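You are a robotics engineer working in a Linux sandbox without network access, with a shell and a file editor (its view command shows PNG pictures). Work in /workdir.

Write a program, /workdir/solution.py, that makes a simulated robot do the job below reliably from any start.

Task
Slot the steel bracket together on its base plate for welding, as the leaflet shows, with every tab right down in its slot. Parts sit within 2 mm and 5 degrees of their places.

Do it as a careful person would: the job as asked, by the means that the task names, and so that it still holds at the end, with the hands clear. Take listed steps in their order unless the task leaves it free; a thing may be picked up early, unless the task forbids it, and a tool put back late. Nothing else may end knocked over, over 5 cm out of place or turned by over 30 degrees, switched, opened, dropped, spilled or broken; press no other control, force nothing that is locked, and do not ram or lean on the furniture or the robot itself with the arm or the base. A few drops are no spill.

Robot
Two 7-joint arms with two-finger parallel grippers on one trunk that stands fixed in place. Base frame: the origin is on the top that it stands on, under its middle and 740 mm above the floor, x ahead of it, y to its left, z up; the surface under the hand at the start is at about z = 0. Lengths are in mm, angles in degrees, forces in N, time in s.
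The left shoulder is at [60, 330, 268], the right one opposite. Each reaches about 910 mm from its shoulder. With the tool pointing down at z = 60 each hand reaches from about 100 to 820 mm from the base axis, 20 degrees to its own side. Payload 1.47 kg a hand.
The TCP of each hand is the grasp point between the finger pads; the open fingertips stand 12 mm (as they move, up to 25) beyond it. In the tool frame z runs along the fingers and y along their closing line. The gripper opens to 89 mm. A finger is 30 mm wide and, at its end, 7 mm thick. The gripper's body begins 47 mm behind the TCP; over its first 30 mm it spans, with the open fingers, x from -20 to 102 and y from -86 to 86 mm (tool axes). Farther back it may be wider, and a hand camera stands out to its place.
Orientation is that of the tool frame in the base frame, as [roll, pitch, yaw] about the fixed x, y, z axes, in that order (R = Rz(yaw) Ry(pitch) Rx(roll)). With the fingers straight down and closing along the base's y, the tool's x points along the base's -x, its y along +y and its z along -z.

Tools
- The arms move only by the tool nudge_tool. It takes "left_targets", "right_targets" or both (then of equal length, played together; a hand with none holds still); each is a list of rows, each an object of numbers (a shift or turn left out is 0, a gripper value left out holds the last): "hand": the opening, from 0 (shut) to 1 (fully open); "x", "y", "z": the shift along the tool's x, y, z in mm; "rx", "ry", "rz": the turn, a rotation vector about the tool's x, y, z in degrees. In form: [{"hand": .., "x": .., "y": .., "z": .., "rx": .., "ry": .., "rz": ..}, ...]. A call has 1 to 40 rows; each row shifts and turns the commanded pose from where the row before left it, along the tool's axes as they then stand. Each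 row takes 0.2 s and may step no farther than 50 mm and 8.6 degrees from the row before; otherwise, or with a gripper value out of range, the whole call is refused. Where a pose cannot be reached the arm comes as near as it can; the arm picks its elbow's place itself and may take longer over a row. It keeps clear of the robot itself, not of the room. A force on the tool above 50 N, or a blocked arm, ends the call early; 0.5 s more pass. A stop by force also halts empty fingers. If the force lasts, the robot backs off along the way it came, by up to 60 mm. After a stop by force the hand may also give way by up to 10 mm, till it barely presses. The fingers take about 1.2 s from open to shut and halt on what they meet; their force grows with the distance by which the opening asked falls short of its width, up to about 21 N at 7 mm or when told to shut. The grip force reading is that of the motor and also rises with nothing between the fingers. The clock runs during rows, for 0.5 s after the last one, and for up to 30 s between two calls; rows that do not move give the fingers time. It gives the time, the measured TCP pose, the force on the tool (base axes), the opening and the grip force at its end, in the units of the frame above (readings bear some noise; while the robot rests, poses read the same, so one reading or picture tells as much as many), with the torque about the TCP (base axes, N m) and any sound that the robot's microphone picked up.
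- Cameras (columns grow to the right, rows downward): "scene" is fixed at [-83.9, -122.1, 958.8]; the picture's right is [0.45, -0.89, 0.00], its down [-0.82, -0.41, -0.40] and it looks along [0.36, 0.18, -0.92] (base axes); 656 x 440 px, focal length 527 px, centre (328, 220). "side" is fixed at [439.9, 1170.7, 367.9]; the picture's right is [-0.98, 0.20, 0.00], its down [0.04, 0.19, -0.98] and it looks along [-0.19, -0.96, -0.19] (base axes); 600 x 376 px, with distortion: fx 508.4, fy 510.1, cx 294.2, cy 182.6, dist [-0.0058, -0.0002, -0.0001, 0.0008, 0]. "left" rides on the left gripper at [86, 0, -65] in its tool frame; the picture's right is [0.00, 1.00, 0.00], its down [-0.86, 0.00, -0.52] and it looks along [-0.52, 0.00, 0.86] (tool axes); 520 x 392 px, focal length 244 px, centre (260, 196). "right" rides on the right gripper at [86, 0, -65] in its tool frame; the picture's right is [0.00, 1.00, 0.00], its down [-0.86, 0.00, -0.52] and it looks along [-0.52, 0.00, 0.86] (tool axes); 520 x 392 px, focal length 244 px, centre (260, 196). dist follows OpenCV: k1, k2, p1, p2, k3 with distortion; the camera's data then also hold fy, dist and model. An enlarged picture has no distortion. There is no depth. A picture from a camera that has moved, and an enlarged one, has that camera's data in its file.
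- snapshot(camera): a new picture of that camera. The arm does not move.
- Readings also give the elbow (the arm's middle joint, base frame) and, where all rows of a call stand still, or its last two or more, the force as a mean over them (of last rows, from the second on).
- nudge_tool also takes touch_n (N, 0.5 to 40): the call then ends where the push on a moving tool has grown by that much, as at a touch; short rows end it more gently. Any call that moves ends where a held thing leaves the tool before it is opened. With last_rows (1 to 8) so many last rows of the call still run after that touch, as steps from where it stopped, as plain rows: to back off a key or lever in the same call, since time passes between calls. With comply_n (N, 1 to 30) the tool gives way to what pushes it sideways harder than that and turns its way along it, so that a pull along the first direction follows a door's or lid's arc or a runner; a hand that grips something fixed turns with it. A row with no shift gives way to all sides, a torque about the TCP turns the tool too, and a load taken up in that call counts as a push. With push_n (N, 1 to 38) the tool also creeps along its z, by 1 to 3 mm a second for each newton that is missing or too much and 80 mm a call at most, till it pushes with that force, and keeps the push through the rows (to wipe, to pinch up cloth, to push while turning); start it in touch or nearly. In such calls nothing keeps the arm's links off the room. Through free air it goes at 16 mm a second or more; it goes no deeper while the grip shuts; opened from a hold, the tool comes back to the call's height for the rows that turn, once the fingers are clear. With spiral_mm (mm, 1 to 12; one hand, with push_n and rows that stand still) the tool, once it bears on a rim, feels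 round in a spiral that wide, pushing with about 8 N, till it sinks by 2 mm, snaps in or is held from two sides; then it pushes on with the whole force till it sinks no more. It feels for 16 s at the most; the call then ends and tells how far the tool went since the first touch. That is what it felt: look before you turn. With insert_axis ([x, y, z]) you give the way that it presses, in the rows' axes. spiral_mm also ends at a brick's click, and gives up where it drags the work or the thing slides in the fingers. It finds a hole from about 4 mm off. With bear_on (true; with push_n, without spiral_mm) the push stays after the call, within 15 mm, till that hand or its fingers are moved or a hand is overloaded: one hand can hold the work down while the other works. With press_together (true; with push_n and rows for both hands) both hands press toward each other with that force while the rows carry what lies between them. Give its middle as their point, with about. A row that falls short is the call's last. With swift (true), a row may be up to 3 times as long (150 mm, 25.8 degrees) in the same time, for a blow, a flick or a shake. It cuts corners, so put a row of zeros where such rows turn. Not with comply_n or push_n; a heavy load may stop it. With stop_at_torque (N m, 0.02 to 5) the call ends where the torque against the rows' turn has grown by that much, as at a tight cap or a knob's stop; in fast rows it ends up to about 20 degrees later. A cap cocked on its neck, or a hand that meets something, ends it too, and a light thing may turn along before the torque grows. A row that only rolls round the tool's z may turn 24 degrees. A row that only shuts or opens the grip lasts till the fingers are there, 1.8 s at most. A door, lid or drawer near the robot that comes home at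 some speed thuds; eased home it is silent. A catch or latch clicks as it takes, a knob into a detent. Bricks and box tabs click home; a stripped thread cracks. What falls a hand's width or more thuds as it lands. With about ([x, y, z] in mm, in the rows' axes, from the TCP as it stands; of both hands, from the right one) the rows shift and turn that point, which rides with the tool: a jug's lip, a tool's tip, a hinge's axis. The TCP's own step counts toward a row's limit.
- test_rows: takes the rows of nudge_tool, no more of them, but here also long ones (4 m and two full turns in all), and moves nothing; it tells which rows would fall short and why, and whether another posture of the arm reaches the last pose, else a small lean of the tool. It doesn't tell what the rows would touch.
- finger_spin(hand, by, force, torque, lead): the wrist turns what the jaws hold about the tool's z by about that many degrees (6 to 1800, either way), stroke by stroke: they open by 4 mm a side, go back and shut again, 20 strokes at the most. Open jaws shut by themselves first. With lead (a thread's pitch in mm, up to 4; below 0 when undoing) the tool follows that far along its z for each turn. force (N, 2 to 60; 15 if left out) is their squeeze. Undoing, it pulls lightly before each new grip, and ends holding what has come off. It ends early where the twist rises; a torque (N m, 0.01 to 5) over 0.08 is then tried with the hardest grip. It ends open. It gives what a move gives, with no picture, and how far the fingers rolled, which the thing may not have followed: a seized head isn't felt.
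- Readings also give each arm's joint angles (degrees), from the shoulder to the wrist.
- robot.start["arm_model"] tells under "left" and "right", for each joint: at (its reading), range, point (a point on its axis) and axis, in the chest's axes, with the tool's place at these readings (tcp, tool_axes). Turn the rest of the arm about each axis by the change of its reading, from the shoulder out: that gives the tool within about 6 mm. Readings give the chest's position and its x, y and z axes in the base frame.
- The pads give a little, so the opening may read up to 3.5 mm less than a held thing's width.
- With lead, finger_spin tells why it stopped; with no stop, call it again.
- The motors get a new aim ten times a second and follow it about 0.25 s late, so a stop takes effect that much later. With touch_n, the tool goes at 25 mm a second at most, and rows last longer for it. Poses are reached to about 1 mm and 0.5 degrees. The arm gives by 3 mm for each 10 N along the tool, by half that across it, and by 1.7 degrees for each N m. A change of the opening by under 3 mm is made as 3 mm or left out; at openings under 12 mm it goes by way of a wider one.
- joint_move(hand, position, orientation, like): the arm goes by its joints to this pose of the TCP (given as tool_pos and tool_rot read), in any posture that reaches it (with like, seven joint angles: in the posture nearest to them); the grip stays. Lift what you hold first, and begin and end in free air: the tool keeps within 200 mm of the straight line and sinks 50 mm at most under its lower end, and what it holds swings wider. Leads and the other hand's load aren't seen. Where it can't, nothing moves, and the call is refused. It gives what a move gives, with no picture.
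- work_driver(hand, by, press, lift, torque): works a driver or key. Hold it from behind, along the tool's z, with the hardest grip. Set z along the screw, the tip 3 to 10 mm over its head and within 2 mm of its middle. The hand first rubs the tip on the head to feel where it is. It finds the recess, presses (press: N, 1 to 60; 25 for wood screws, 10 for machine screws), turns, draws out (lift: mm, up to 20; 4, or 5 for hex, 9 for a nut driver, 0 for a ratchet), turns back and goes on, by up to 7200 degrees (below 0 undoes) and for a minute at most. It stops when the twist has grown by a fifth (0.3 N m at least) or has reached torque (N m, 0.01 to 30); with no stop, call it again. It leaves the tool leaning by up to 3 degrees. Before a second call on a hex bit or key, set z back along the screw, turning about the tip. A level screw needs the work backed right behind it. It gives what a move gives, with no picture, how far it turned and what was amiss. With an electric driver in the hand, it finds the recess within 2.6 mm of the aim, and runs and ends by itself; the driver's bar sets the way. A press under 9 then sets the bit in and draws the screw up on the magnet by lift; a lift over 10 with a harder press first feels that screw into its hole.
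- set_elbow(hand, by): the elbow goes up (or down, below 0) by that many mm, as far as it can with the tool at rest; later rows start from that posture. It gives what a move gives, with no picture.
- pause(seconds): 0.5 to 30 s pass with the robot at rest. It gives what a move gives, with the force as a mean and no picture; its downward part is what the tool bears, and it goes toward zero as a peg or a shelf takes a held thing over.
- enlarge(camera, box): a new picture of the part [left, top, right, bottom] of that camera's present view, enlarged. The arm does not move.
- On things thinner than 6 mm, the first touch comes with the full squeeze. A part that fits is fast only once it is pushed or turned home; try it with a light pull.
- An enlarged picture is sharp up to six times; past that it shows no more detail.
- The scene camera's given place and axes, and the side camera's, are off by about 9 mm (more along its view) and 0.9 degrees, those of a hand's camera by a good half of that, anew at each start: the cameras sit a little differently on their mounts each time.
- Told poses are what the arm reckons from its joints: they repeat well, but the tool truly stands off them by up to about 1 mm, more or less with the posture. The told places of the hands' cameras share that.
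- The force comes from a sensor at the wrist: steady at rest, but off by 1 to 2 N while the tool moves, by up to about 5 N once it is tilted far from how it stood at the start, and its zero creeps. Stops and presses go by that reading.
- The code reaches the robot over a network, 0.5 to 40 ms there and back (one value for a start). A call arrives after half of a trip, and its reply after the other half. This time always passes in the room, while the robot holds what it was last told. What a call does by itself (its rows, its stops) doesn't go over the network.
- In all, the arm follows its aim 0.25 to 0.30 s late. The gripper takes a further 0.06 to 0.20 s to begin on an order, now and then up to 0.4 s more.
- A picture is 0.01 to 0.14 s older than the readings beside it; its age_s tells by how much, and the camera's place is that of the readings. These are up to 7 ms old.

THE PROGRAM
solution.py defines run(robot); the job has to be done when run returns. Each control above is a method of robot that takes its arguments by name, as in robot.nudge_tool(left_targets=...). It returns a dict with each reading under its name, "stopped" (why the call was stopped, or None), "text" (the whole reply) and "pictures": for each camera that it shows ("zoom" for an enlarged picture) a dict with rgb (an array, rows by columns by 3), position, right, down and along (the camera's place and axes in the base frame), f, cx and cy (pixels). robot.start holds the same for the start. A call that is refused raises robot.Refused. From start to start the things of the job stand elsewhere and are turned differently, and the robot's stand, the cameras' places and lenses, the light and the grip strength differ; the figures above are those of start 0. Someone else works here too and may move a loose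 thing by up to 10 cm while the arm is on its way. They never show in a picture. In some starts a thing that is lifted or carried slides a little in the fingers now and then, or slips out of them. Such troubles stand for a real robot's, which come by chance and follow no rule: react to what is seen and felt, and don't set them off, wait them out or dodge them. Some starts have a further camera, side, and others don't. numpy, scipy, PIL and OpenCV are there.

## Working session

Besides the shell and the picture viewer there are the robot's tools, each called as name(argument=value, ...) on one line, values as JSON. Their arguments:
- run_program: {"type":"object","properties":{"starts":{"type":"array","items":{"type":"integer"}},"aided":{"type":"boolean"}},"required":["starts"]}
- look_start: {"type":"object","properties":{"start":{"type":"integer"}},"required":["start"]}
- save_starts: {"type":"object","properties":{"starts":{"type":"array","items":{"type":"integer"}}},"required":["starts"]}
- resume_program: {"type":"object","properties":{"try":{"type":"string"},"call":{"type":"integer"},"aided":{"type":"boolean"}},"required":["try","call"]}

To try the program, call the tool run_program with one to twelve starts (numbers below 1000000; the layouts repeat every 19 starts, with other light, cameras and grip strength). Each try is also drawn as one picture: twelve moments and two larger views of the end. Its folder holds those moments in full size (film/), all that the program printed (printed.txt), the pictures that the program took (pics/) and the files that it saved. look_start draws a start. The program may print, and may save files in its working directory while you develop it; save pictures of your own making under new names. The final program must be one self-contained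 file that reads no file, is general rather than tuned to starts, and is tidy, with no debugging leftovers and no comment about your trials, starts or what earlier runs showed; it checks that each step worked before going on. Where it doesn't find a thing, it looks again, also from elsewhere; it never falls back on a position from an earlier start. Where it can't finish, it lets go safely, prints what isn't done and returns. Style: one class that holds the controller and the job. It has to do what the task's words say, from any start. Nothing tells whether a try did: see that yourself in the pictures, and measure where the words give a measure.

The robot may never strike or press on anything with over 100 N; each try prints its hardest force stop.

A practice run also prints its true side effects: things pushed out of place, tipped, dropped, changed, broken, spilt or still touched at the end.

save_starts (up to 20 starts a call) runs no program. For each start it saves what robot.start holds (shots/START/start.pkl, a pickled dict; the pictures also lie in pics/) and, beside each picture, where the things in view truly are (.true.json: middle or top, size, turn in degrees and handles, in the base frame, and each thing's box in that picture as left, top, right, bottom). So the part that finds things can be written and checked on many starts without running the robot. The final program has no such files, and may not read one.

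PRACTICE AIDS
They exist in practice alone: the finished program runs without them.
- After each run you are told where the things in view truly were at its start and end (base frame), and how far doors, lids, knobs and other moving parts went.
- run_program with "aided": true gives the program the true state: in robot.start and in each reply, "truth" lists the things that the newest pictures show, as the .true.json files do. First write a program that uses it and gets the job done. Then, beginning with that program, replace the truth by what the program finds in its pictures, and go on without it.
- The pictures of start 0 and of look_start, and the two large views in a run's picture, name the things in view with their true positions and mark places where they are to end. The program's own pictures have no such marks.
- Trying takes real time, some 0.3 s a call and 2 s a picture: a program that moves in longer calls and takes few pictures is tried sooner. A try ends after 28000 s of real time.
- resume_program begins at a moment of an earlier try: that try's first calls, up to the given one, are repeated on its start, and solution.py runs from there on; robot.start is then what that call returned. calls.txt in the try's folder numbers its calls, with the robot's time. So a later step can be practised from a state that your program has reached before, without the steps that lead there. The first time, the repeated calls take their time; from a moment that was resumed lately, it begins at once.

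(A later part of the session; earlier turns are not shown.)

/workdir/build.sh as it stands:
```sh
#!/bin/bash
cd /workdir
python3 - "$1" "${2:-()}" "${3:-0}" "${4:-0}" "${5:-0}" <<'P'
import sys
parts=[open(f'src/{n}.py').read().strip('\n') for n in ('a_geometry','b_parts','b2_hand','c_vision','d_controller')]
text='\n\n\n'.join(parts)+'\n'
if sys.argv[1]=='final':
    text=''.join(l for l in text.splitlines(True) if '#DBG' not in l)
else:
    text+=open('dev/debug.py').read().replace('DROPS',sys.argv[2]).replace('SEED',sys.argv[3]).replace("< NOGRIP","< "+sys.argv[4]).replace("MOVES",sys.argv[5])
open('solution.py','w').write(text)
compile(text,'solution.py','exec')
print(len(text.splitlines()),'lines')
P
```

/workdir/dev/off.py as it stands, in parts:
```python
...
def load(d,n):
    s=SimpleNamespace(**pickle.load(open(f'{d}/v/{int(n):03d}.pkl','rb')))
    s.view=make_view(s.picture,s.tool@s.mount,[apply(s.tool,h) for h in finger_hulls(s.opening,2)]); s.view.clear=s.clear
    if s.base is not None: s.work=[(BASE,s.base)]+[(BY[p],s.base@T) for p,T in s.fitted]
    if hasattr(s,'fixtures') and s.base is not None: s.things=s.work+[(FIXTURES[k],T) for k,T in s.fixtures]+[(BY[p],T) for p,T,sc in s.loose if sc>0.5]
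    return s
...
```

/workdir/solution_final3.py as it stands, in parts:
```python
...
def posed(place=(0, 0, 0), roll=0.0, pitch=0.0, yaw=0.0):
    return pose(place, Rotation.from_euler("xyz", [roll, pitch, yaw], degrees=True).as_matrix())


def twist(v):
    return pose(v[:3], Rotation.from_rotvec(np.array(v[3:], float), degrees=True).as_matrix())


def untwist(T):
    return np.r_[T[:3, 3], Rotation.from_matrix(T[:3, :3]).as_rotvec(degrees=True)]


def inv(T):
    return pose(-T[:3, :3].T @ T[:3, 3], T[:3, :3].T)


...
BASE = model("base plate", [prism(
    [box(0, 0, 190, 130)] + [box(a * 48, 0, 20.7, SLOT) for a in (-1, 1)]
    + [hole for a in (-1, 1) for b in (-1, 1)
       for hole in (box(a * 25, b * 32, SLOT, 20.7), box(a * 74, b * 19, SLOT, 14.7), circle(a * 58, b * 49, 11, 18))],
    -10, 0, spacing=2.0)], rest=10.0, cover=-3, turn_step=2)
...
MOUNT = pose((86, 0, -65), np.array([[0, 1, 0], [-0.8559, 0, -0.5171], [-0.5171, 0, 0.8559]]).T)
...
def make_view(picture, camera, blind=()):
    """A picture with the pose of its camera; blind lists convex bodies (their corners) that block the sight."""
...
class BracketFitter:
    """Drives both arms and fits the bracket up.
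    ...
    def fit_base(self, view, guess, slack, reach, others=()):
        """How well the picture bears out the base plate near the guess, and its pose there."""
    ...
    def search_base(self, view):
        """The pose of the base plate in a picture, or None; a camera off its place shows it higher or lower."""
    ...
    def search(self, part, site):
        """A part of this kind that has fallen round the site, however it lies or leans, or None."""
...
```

```bash
cd /workdir && cp solution.py /tmp/sol_new.py && cp solution_final3.py /tmp/sol_old.py && cat > /tmp/c3.py <<'P'
import sys,pickle,glob,time,re,os,importlib,numpy as np
os.environ['OMP_NUM_THREADS']='1'
sys.path.insert(0,'/tmp')
import sol_new as S, sol_old as O
from scipy.optimize import least_squares
np.set_printoptions(precision=2,suppress=True,linewidth=200)
S.BracketFitter.log=lambda *a:None
half=int(sys.argv[1])
runs={}
for p in sorted(glob.glob('/workdir/runs/0[23]*/log.txt')):
    d=os.path.dirname(p); n=int(d.split('start')[1])
    if int(os.path.basename(d)[:3])>=24: runs[n]=d
jobs=[]
for n,d in sorted(runs.items()):
    last=[]
    for l in open(d+'/log.txt'):
        w=l.split()
        if len(w)>2 and w[1]=='search_base': last.append(int(w[2]))
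        if len(w)>2 and w[1]=='calibrate' and float(w[-1])<4:
            jobs.append((d,last[-3:],np.array(re.search(r'\[(.*)\]',l).group(1).split(),float)))
rng=np.random.default_rng(half)
print(len(jobs),flush=True)
for d,ns,x in jobs[half::2][:32]:
    true=S.MOUNT@S.twist(x[:6]); base=S.posed((*x[6:8],S.BASE.rest),yaw=x[8])
    e=rng.normal(size=3)*(1,1,1.5); e*=rng.uniform(8,17)/np.linalg.norm(e)
    told=true@S.twist([*e,*rng.normal(size=3)*0.5])
    out=[]
    for M in (O,S):
        F=M.BracketFitter.__new__(M.BracketFitter); F.base=base; F.fitted=[]; sights=[]
        for n in ns:
            q=pickle.load(open(f'{d}/v/{n:03d}.pkl','rb')); v=M.make_view(q['picture'],q['tool']@told); v.clear=q['clear']; v.n=n
            T=F.search_base(v) if M is O else F.search_base(v,0.95)
            if T is not None:
                T=F.fit_base(v,T,(5,5,5,2,2,2),1.5)[1]; sights.append((q['tool'],M.inv(v.camera)@T))
        if len(sights)<3: out+=[99,99]; continue
        def misses(v):
            m,b=told@M.twist(v[:6]),M.posed((*v[6:8],M.BASE.rest),yaw=v[8])
            return np.concatenate([*[M.untwist(M.inv(b)@t@m@s)/np.repeat([.5,.15],3) for t,s in sights],v[:6]/np.repeat([6,.7],3)])
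        r=least_squares(misses,[0]*6+list(x[6:]))
        out+=[np.abs(r.fun).max(),np.linalg.norm(M.untwist(M.inv(true)@told@M.twist(r.x[:6]))[:3])]
    print(os.path.basename(d),ns[0],e,np.array(out),flush=True)
P
cd /tmp && (OMP_NUM_THREADS=1 OPENBLAS_NUM_THREADS=1 python3 c3.py 0 > c3_0.txt 2>&1 & OMP_NUM_THREADS=1 OPENBLAS_NUM_THREADS=1 python3 c3.py 1 > c3_1.txt 2>&1; wait); cat c3_0.txt c3_1.txt | awk '{print}' | python3 -c "
import sys,re,numpy as np
R=[]
for l in sys.stdin:
    m=re.findall(r'\[(.*?)\]',l)
    if len(m)==2:
        r=np.array(m[1].split(),float); R.append(r)
        if r[0]>3 or r[2]>3: print(l.strip())
    else: print(l.strip())
R=np.array(R); print(len(R),np.percentile(R,[50,90,100],axis=0))"
```

```text
Still running in the background as job /tmp/bash_jobs.1000/bca6660826b5 (pid 10017).
```

```bash
cat /tmp/bash_jobs.1000/bca6660826b5/stdout | cut -c1-150; cat /tmp/bash_jobs.1000/bca6660826b5/stderr | tail -5
```

```text
78
78
64 [[1.765 0.165 1.765 0.165]
 [2.22  0.377 2.22  0.377]
 [2.62  0.56  2.62  0.56 ]]
```

```bash
cd /tmp && sed -e 's/^rng=np.random.default_rng(half)/rng=np.random.default_rng(half); jobs=[("\/workdir\/runs\/038_start52",[2,3,4],np.array([-1.6,5.2,-8,0,0,0,224,46,66.]))]*16+[j for j in jobs if "1002" in j[0]]*4/' c3.py > c4.py && (OMP_NUM_THREADS=1 OPENBLAS_NUM_THREADS=1 python3 c4.py 0 > c4_0.txt 2>&1 & OMP_NUM_THREADS=1 OPENBLAS_NUM_THREADS=1 python3 c4.py 1 > c4_1.txt 2>&1; wait); cat c4_0.txt c4_1.txt | cut -c1-110
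```

```text
24
038_start52 2 [ 1.05 -1.1   8.01] [11.31  5.06  2.02  4.85]
038_start52 2 [  6.5   -4.83 -13.03] [1.5  4.91 1.5  4.91]
038_start52 2 [-9.66 -5.68 -6.33] [1.76 4.8  1.76 4.8 ]
038_start52 2 [11.5  -5.6   4.44] [1.73 4.84 1.73 4.84]
038_start52 2 [ -3.3    1.59 -10.9 ] [1.13 4.82 1.13 4.82]
038_start52 2 [  7.58 -13.95  -4.15] [1.96 4.97 1.96 4.97]
038_start52 2 [13.42  7.79  3.96] [2.   4.83 2.   4.83]
038_start52 2 [  9.21   2.5  -12.7 ] [1.45 4.89 1.45 4.89]
036_start1002 2 [ 1.86  3.01 -7.69] [1.28 0.2  1.28 0.2 ]
036_start1002 2 [-6.84  4.54 -5.35] [1.04 0.64 1.04 0.64]
036_start1002 2 [ 0.52  6.86 15.1 ] [2.49 0.21 2.49 0.21]
036_start1002 2 [ 3.79  0.2  12.19] [2.03 0.29 2.03 0.27]
24
038_start52 2 [ 5.6  13.32  8.04] [11.08  5.23  2.59  4.71]
038_start52 2 [10.53  6.61  8.  ] [11.24  5.07  2.    4.79]
038_start52 2 [-7.27  9.03  0.9 ] [1.86 4.76 1.86 4.76]
038_start52 2 [-2.29 10.73 12.53] [11.16  5.27  2.8   4.74]
038_start52 2 [ 0.91  0.93 13.55] [11.14  5.24  2.94  4.77]
038_start52 2 [ 2.17 -1.69 -8.11] [1.06 4.84 1.06 4.84]
038_start52 2 [ -0.95 -12.41  -1.94] [1.68 4.9  1.68 4.9 ]
038_start52 2 [  8.75   3.15 -12.05] [1.31 4.81 1.31 4.81]
036_start1002 5 [ 4.59 -0.1  -9.4 ] [1.57 0.31 1.57 0.31]
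036_start1002 5 [-11.49   2.07  -7.27] [1.9 0.2 1.9 0.2]
036_start1002 5 [ 9.3  -2.26 -9.24] [1.6  0.21 1.6  0.21]
036_start1002 5 [-9.28 -0.69 -4.19] [1.49 0.39 1.49 0.39]
```

```bash
cd /workdir && ./build.sh final && awk 'length>120' solution.py | wc -l; grep -c DBG solution.py; cp solution.py solution_final4.py; rm -rf src_v4; cp -r src src_v4; diff solution_final3.py solution.py
```

```text
1521 lines
0
0
934c934
<     def search_base(self, view):
---
>     def search_base(self, view, enough=0.78):
941c941,944
<             if score > 0.78:
---
>             if score > 0.3:
>                 found.append(self.fit_base(view, T, (5, 5, 5, 2, 2, 2), 4))
>                 score, T = max(found, key=first_of)
>             if score > enough:
966c969
<         for _ in range(4):
---
>         for first, distance in ((0, 235), (20, 255), (-15, 235), (35, 275), (10, 245)):
968,969c971,972
<             for turn, lean in ((0, 6), (55, 28), (110, 6)):
<                 if not self.go(hand, looking_at(self.base[:3, 3], 235, 180 + hand.side * turn, lean)):
---
>             for turn, lean in ((first, 6), (first + 55, 28), (first + 110, 6)):
>                 if not self.go(hand, looking_at(self.base[:3, 3], distance, 180 + hand.side * turn, lean)):
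972c975
<                 T = self.search_base(view)
---
>                 T = self.search_base(view, enough=0.95)
```

run_program(starts=[52])

```text
start 52: the program ran to its end; ended at 655 s after 311 calls; force stops 0; side effects: none; picture: runs/039_start52/film.png
truly, at the start (base frame, mm): slotted base plate middle [224.0, 46.0, 5.0], turned 66.0 degrees; long web middle [260.0, 215.0, 40.0], turned 0.0 degrees; cross rib middle [260.0, 265.0, 44.0], turned 0.0 degrees; end plate middle [260.0, 315.0, 29.0], turned 0.0 degrees; cross rib middle [260.0, -115.0, 44.0], turned 0.0 degrees; end plate middle [260.0, -165.0, 29.0], turned 0.0 degrees; top plate middle [300.0, -250.0, 16.0], turned 0.0 degrees; round boss middle [420.0, -303.0, 15.0], turned 11.0 degrees; leaflet middle [520.0, 34.0, 133.0], turned -100.0 degrees; arc screen middle [780.0, 50.0, 194.0], turned 0.0 degrees; parts bin middle [600.0, 520.0, 35.0], turned -93.0 degrees
truly, at the end (base frame, mm): slotted base plate middle [224.0, 46.0, 5.0], turned 66.0 degrees; long web middle [224.0, 46.0, 35.0], turned 66.0 degrees; cross rib middle [234.0, 69.0, 39.0], turned -24.0 degrees; end plate middle [254.0, 113.0, 24.0], turned -24.0 degrees; cross rib middle [213.0, 23.0, 39.0], turned -25.0 degrees; end plate middle [194.0, -21.0, 24.0], turned -24.0 degrees; top plate middle [224.0, 46.0, 74.0], turned -114.0 degrees; round boss middle [224.0, 47.0, 86.0], turned 17.0 degrees; parts bin middle [600.0, -420.0, 35.0], turned -87.0 degrees; parts bin middle [600.0, 520.0, 35.0], turned -93.0 degrees
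The bracket is fitted up, every part right down.
```

run_program(starts=[58,59,60,61,62,63,64,65,66,67,68,69])

```text
start 58: the program ran to its end; ended at 682 s after 328 calls; force stops 0; side effects: none; picture: runs/040_start58/film.png
truly, at the start (base frame, mm): slotted base plate middle [240.0, 79.0, 5.0], turned 162.0 degrees; long web middle [310.0, 265.0, 40.0], turned 0.0 degrees; cross rib middle [310.0, 315.0, 44.0], turned 0.0 degrees; end plate middle [310.0, 365.0, 29.0], turned 0.0 degrees; cross rib middle [310.0, -65.0, 44.0], turned 0.0 degrees; end plate middle [310.0, -115.0, 29.0], turned 0.0 degrees; top plate middle [350.0, -200.0, 16.0], turned 0.0 degrees; round boss middle [431.0, 118.0, 15.0], turned 106.0 degrees; leaflet middle [584.0, 86.0, 133.0], turned -91.0 degrees
truly, at the end (base frame, mm): slotted base plate middle [240.0, 79.0, 5.0], turned 162.0 degrees; long web middle [240.0, 79.0, 35.0], turned -18.0 degrees; cross rib middle [216.0, 87.0, 39.0], turned 72.0 degrees; end plate middle [170.0, 102.0, 24.0], turned 71.0 degrees; cross rib middle [264.0, 72.0, 39.0], turned -108.0 degrees; end plate middle [310.0, 57.0, 24.0], turned -108.0 degrees; top plate middle [240.0, 79.0, 74.0], turned -18.0 degrees; round boss middle [240.0, 79.0, 86.0], turned 103.0 degrees
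The bracket is fitted up, every part right down.

start 59: the program ran to its end; ended at 1047 s after 530 calls; force stops 0; side effects: none; picture: runs/040_start59/film.png
truly, at the start (base frame, mm): slotted base plate middle [284.0, 95.0, 5.0], turned -91.0 degrees; long web middle [310.0, 265.0, 40.0], turned 0.0 degrees; cross rib middle [310.0, 315.0, 44.0], turned 0.0 degrees; end plate middle [310.0, 365.0, 29.0], turned 0.0 degrees; cross rib middle [310.0, -65.0, 44.0], turned 0.0 degrees; end plate middle [310.0, -115.0, 29.0], turned 0.0 degrees; top plate middle [357.0, -196.0, 16.0], turned -1.0 degrees; round boss middle [121.0, 74.0, 15.0], turned 91.0 degrees; leaflet middle [589.0, 35.0, 133.0], turned -87.0 degrees
truly, at the end (base frame, mm): slotted base plate middle [284.0, 95.0, 5.0], turned -91.0 degrees; long web middle [284.0, 94.0, 35.0], turned 89.0 degrees; cross rib middle [284.0, 119.0, 39.0], turned -1.0 degrees; end plate middle [285.0, 168.0, 24.0], turned 0.0 degrees; cross rib middle [284.0, 70.0, 39.0], turned -1.0 degrees; end plate middle [283.0, 21.0, 24.0], turned -1.0 degrees; top plate middle [283.0, 95.0, 74.0], turned -90.0 degrees; round boss middle [283.0, 94.0, 86.0], turned 15.0 degrees
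The bracket is fitted up, every part right down.

start 60: the program ran to its end; ended at 691 s after 368 calls; force stops 0; side effects: none; picture: runs/040_start60/film.png
truly, at the start (base frame, mm): slotted base plate middle [310.0, 112.0, 5.0], turned 124.0 degrees; long web middle [310.0, 265.0, 40.0], turned 0.0 degrees; cross rib middle [310.0, 315.0, 44.0], turned 0.0 degrees; end plate middle [310.0, 365.0, 29.0], turned 0.0 degrees; cross rib middle [310.0, -65.0, 44.0], turned 0.0 degrees; end plate middle [310.0, -115.0, 29.0], turned 0.0 degrees; top plate middle [359.0, -201.0, 16.0], turned -1.0 degrees; round boss middle [159.0, -216.0, 15.0], turned -166.0 degrees; leaflet middle [577.0, 41.0, 133.0], turned -83.0 degrees; parts bin middle [650.0, 570.0, 35.0], turned -93.0 degrees; arc screen middle [830.0, 100.0, 194.0], turned 0.0 degrees
truly, at the end (base frame, mm): slotted base plate middle [310.0, 112.0, 5.0], turned 124.0 degrees; long web middle [310.0, 112.0, 35.0], turned 125.0 degrees; cross rib middle [296.0, 133.0, 39.0], turned 34.0 degrees; end plate middle [268.0, 173.0, 24.0], turned 34.0 degrees; cross rib middle [324.0, 92.0, 39.0], turned 35.0 degrees; end plate middle [352.0, 52.0, 24.0], turned 34.0 degrees; top plate middle [310.0, 112.0, 74.0], turned -56.0 degrees; round boss middle [310.0, 113.0, 86.0], turned -117.0 degrees
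The bracket is fitted up, every part right down.

start 61: the program ran to its end; ended at 1263 s after 573 calls; force stops 0; side effects: none; picture: runs/040_start61/film.png
truly, at the start (base frame, mm): slotted base plate middle [280.0, -40.0, 5.0], turned -166.0 degrees; long web middle [210.0, 165.0, 40.0], turned 0.0 degrees; cross rib middle [210.0, 215.0, 44.0], turned 0.0 degrees; end plate middle [210.0, 265.0, 29.0], turned 0.0 degrees; cross rib middle [210.0, -165.0, 44.0], turned 0.0 degrees; end plate middle [210.0, -215.0, 29.0], turned 0.0 degrees; top plate middle [250.0, -300.0, 16.0], turned 0.0 degrees; round boss middle [111.0, -124.0, 15.0], turned 147.0 degrees; leaflet middle [512.0, 17.0, 133.0], turned -88.0 degrees; arc screen middle [730.0, 0.0, 194.0], turned 0.0 degrees; parts bin middle [550.0, -470.0, 35.0], turned -87.0 degrees
truly, at the end (base frame, mm): slotted base plate middle [279.0, -37.0, 5.0], turned -166.0 degrees; long web middle [279.0, -37.0, 35.0], turned 14.0 degrees; cross rib middle [303.0, -31.0, 39.0], turned 104.0 degrees; end plate middle [351.0, -19.0, 24.0], turned 104.0 degrees; cross rib middle [255.0, -43.0, 39.0], turned -76.0 degrees; end plate middle [208.0, -55.0, 24.0], turned -76.0 degrees; top plate middle [279.0, -37.0, 74.0], turned 14.0 degrees; round boss middle [279.0, -37.0, 86.0], turned -136.0 degrees; parts bin middle [550.0, -470.0, 35.0], turned -87.0 degrees; parts bin middle [550.0, 470.0, 35.0], turned -93.0 degrees
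The bracket is fitted up, every part right down.

start 62: the program ran to its end; ended at 691 s after 358 calls; force stops 0; side effects: none; picture: runs/040_start62/film.png
truly, at the start (base frame, mm): slotted base plate middle [353.0, 116.0, 5.0], turned -101.0 degrees; long web middle [310.0, 265.0, 40.0], turned 0.0 degrees; cross rib middle [310.0, 315.0, 44.0], turned 0.0 degrees; end plate middle [310.0, 365.0, 29.0], turned 0.0 degrees; cross rib middle [310.0, -65.0, 44.0], turned 0.0 degrees; end plate middle [310.0, -115.0, 29.0], turned 0.0 degrees; top plate middle [350.0, -204.0, 16.0], turned 0.0 degrees; round boss middle [99.0, -185.0, 15.0], turned 159.0 degrees; leaflet middle [581.0, 95.0, 133.0], turned -93.0 degrees; arc screen middle [830.0, 100.0, 194.0], turned 0.0 degrees
truly, at the end (base frame, mm): slotted base plate middle [353.0, 116.0, 5.0], turned -101.0 degrees; long web middle [353.0, 116.0, 35.0], turned 78.0 degrees; cross rib middle [358.0, 140.0, 39.0], turned -12.0 degrees; end plate middle [368.0, 188.0, 24.0], turned -12.0 degrees; cross rib middle [348.0, 92.0, 39.0], turned -11.0 degrees; end plate middle [338.0, 44.0, 24.0], turned -11.0 degrees; top plate middle [353.0, 116.0, 74.0], turned -102.0 degrees; round boss middle [353.0, 117.0, 86.0], turned -105.0 degrees
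The bracket is fitted up, every part right down.

start 63: the program ran to its end; ended at 802 s after 370 calls; force stops 0; side effects: none; picture: runs/040_start63/film.png
truly, at the start (base frame, mm): slotted base plate middle [238.0, 86.0, 5.0], turned -25.0 degrees; long web middle [310.0, 265.0, 40.0], turned 0.0 degrees; cross rib middle [310.0, 315.0, 44.0], turned 0.0 degrees; end plate middle [310.0, 365.0, 29.0], turned 0.0 degrees; cross rib middle [310.0, -65.0, 44.0], turned 0.0 degrees; end plate middle [310.0, -115.0, 29.0], turned 0.0 degrees; top plate middle [350.0, -200.0, 16.0], turned 0.0 degrees; round boss middle [366.0, -322.0, 15.0], turned -57.0 degrees; leaflet middle [556.0, 71.0, 133.0], turned -81.0 degrees
truly, at the end (base frame, mm): slotted base plate middle [238.0, 86.0, 5.0], turned -25.0 degrees; long web middle [238.0, 86.0, 35.0], turned -25.0 degrees; cross rib middle [215.0, 97.0, 39.0], turned -116.0 degrees; end plate middle [171.0, 118.0, 24.0], turned 65.0 degrees; cross rib middle [260.0, 76.0, 39.0], turned -115.0 degrees; end plate middle [305.0, 54.0, 24.0], turned -115.0 degrees; top plate middle [238.0, 87.0, 74.0], turned -26.0 degrees; round boss middle [238.0, 87.0, 86.0], turned -47.0 degrees
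The bracket is fitted up, every part right down.

start 64: the program ran to its end; ended at 687 s after 322 calls; force stops 0; side effects: none; picture: runs/040_start64/film.png
truly, at the start (base frame, mm): slotted base plate middle [250.0, 108.0, 5.0], turned 123.0 degrees; long web middle [260.0, 265.0, 40.0], turned 0.0 degrees; cross rib middle [260.0, 315.0, 44.0], turned 0.0 degrees; end plate middle [260.0, 365.0, 29.0], turned 0.0 degrees; cross rib middle [260.0, -65.0, 44.0], turned 0.0 degrees; end plate middle [260.0, -115.0, 29.0], turned 0.0 degrees; top plate middle [304.0, -204.0, 16.0], turned 1.0 degrees; round boss middle [248.0, -322.0, 15.0], turned 13.0 degrees; leaflet middle [502.0, 153.0, 133.0], turned -86.0 degrees; parts bin middle [600.0, -370.0, 35.0], turned -87.0 degrees; arc screen middle [780.0, 100.0, 194.0], turned 0.0 degrees
truly, at the end (base frame, mm): slotted base plate middle [250.0, 108.0, 5.0], turned 123.0 degrees; long web middle [250.0, 108.0, 35.0], turned 123.0 degrees; cross rib middle [236.0, 129.0, 39.0], turned 33.0 degrees; end plate middle [210.0, 170.0, 24.0], turned 33.0 degrees; cross rib middle [263.0, 87.0, 39.0], turned 33.0 degrees; end plate middle [290.0, 46.0, 24.0], turned 33.0 degrees; top plate middle [250.0, 109.0, 74.0], turned -57.0 degrees; round boss middle [250.0, 109.0, 86.0], turned 16.0 degrees; parts bin middle [600.0, -370.0, 35.0], turned -87.0 degrees; leaflet middle [502.0, 153.0, 133.0], turned -86.0 degrees; parts bin middle [600.0, 570.0, 35.0], turned -93.0 degrees
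The bracket is fitted up, every part right down.

start 65: the program ran to its end; ended at 704 s after 363 calls; force stops 0; side effects: none; picture: runs/040_start65/film.png
truly, at the start (base frame, mm): slotted base plate middle [213.0, 45.0, 5.0], turned -16.0 degrees; long web middle [260.0, 215.0, 40.0], turned 0.0 degrees; cross rib middle [260.0, 265.0, 44.0], turned 0.0 degrees; end plate middle [260.0, 315.0, 29.0], turned 0.0 degrees; cross rib middle [260.0, -115.0, 44.0], turned 0.0 degrees; end plate middle [260.0, -165.0, 29.0], turned 0.0 degrees; top plate middle [298.0, -245.0, 16.0], turned 0.0 degrees; round boss middle [151.0, -227.0, 15.0], turned 101.0 degrees; leaflet middle [555.0, -40.0, 133.0], turned -89.0 degrees; parts bin middle [600.0, -420.0, 35.0], turned -87.0 degrees; arc screen middle [780.0, 50.0, 194.0], turned 0.0 degrees
truly, at the end (base frame, mm): slotted base plate middle [213.0, 45.0, 5.0], turned -16.0 degrees; long web middle [213.0, 45.0, 35.0], turned -17.0 degrees; cross rib middle [189.0, 52.0, 39.0], turned 73.0 degrees; end plate middle [142.0, 65.0, 24.0], turned 73.0 degrees; cross rib middle [237.0, 38.0, 39.0], turned -106.0 degrees; end plate middle [284.0, 24.0, 24.0], turned -106.0 degrees; top plate middle [213.0, 46.0, 74.0], turned -17.0 degrees; round boss middle [214.0, 46.0, 86.0], turned 145.0 degrees; parts bin middle [600.0, -420.0, 35.0], turned -87.0 degrees; parts bin middle [600.0, 520.0, 35.0], turned -93.0 degrees
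The bracket is fitted up, every part right down.

start 66: the program ran to its end; ended at 682 s after 327 calls; force stops 0; side effects: none; picture: runs/040_start66/film.png
truly, at the start (base frame, mm): slotted base plate middle [245.0, 128.0, 5.0], turned -173.0 degrees; long web middle [310.0, 265.0, 40.0], turned 0.0 degrees; cross rib middle [310.0, 315.0, 44.0], turned 0.0 degrees; end plate middle [310.0, 365.0, 29.0], turned 0.0 degrees; cross rib middle [310.0, -65.0, 44.0], turned 0.0 degrees; end plate middle [310.0, -115.0, 29.0], turned 0.0 degrees; top plate middle [355.0, -202.0, 16.0], turned -4.0 degrees; round boss middle [427.0, 64.0, 15.0], turned 30.0 degrees; leaflet middle [601.0, 102.0, 133.0], turned -94.0 degrees; parts bin middle [650.0, -370.0, 35.0], turned -87.0 degrees; arc screen middle [830.0, 100.0, 194.0], turned 0.0 degrees
truly, at the end (base frame, mm): slotted base plate middle [245.0, 128.0, 5.0], turned -173.0 degrees; long web middle [245.0, 127.0, 35.0], turned 7.0 degrees; cross rib middle [270.0, 130.0, 39.0], turned 97.0 degrees; end plate middle [319.0, 136.0, 24.0], turned 97.0 degrees; cross rib middle [220.0, 125.0, 39.0], turned -83.0 degrees; end plate middle [172.0, 119.0, 24.0], turned -83.0 degrees; top plate middle [245.0, 127.0, 74.0], turned 6.0 degrees; round boss middle [246.0, 127.0, 86.0], turned 36.0 degrees
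The bracket is fitted up, every part right down.

start 67: the program ran to its end; ended at 739 s after 391 calls; force stops 0; side effects: none; picture: runs/040_start67/film.png
truly, at the start (base frame, mm): slotted base plate middle [238.0, 83.0, 5.0], turned -83.0 degrees; long web middle [310.0, 265.0, 40.0], turned 0.0 degrees; cross rib middle [310.0, 315.0, 44.0], turned 0.0 degrees; end plate middle [310.0, 365.0, 29.0], turned 0.0 degrees; cross rib middle [310.0, -65.0, 44.0], turned 0.0 degrees; end plate middle [310.0, -115.0, 29.0], turned 0.0 degrees; top plate middle [350.0, -200.0, 16.0], turned 0.0 degrees; round boss middle [167.0, -204.0, 15.0], turned -112.0 degrees; leaflet middle [567.0, 132.0, 133.0], turned -98.0 degrees
truly, at the end (base frame, mm): slotted base plate middle [238.0, 83.0, 5.0], turned -83.0 degrees; long web middle [238.0, 83.0, 35.0], turned 96.0 degrees; cross rib middle [235.0, 108.0, 39.0], turned 6.0 degrees; end plate middle [230.0, 156.0, 24.0], turned 6.0 degrees; cross rib middle [241.0, 58.0, 39.0], turned 6.0 degrees; end plate middle [246.0, 9.0, 24.0], turned 6.0 degrees; top plate middle [238.0, 83.0, 74.0], turned -84.0 degrees; round boss middle [238.0, 83.0, 86.0], turned -61.0 degrees
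The bracket is fitted up, every part right down.

start 68: the program ran to its end; ended at 690 s after 321 calls; force stops 0; side effects: none; picture: runs/040_start68/film.png
truly, at the start (base frame, mm): slotted base plate middle [291.0, 98.0, 5.0], turned -59.0 degrees; long web middle [310.0, 265.0, 40.0], turned 0.0 degrees; cross rib middle [310.0, 315.0, 44.0], turned 0.0 degrees; end plate middle [310.0, 365.0, 29.0], turned 0.0 degrees; cross rib middle [310.0, -65.0, 44.0], turned 0.0 degrees; end plate middle [310.0, -115.0, 29.0], turned 0.0 degrees; top plate middle [345.0, -205.0, 16.0], turned 7.0 degrees; round boss middle [238.0, -144.0, 15.0], turned 150.0 degrees; leaflet middle [613.0, 80.0, 133.0], turned -88.0 degrees
truly, at the end (base frame, mm): slotted base plate middle [291.0, 98.0, 5.0], turned -59.0 degrees; long web middle [291.0, 98.0, 35.0], turned 121.0 degrees; cross rib middle [278.0, 119.0, 39.0], turned 31.0 degrees; end plate middle [253.0, 161.0, 24.0], turned 31.0 degrees; cross rib middle [304.0, 77.0, 39.0], turned 32.0 degrees; end plate middle [329.0, 35.0, 24.0], turned 31.0 degrees; top plate middle [291.0, 98.0, 74.0], turned -59.0 degrees; round boss middle [291.0, 98.0, 86.0], turned 107.0 degrees
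The bracket is fitted up, every part right down.

start 69: the program ran to its end; ended at 662 s after 315 calls; force stops 0; side effects: none; picture: runs/040_start69/film.png
truly, at the start (base frame, mm): slotted base plate middle [202.0, 57.0, 5.0], turned -134.0 degrees; long web middle [260.0, 215.0, 40.0], turned 0.0 degrees; cross rib middle [260.0, 265.0, 44.0], turned 0.0 degrees; end plate middle [260.0, 315.0, 29.0], turned 0.0 degrees; cross rib middle [260.0, -115.0, 44.0], turned 0.0 degrees; end plate middle [260.0, -165.0, 29.0], turned 0.0 degrees; top plate middle [300.0, -250.0, 16.0], turned 0.0 degrees; round boss middle [379.0, -88.0, 15.0], turned -86.0 degrees; leaflet middle [562.0, 46.0, 133.0], turned -92.0 degrees; arc screen middle [780.0, 50.0, 194.0], turned 0.0 degrees; parts bin middle [600.0, -420.0, 35.0], turned -87.0 degrees; parts bin middle [600.0, 520.0, 35.0], turned -93.0 degrees
truly, at the end (base frame, mm): slotted base plate middle [202.0, 57.0, 5.0], turned -134.0 degrees; long web middle [202.0, 57.0, 35.0], turned 46.0 degrees; cross rib middle [219.0, 75.0, 39.0], turned -44.0 degrees; end plate middle [254.0, 110.0, 24.0], turned -44.0 degrees; cross rib middle [184.0, 39.0, 39.0], turned -44.0 degrees; end plate middle [150.0, 4.0, 24.0], turned -44.0 degrees; top plate middle [202.0, 58.0, 74.0], turned 46.0 degrees; round boss middle [202.0, 58.0, 86.0], turned -100.0 degrees; parts bin middle [600.0, -420.0, 35.0], turned -87.0 degrees; parts bin middle [600.0, 520.0, 35.0], turned -93.0 degrees
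The bracket is fitted up, every part right down.
```

```bash
cd /workdir; for d in runs/040_start*; do echo -n "$(basename $d): pauses "; grep -c pause $d/calls.txt; done | tr '\n' ';'; echo; grep -n pause runs/040_start*/calls.txt; python3 -c "
from PIL import Image; print(Image.open('runs/040_start61/film.png').size)"
```

```text
040_start58: pauses 0;040_start59: pauses 1;040_start60: pauses 0;040_start61: pauses 1;040_start62: pauses 0;040_start63: pauses 1;040_start64: pauses 0;040_start65: pauses 0;040_start66: pauses 0;040_start67: pauses 0;040_start68: pauses 0;040_start69: pauses 0;
runs/040_start59/calls.txt:215:215 461.3 s pause
runs/040_start61/calls.txt:297:297 647.4 s pause
runs/040_start63/calls.txt:144:144 314.0 s pause
(1280, 1000)
```

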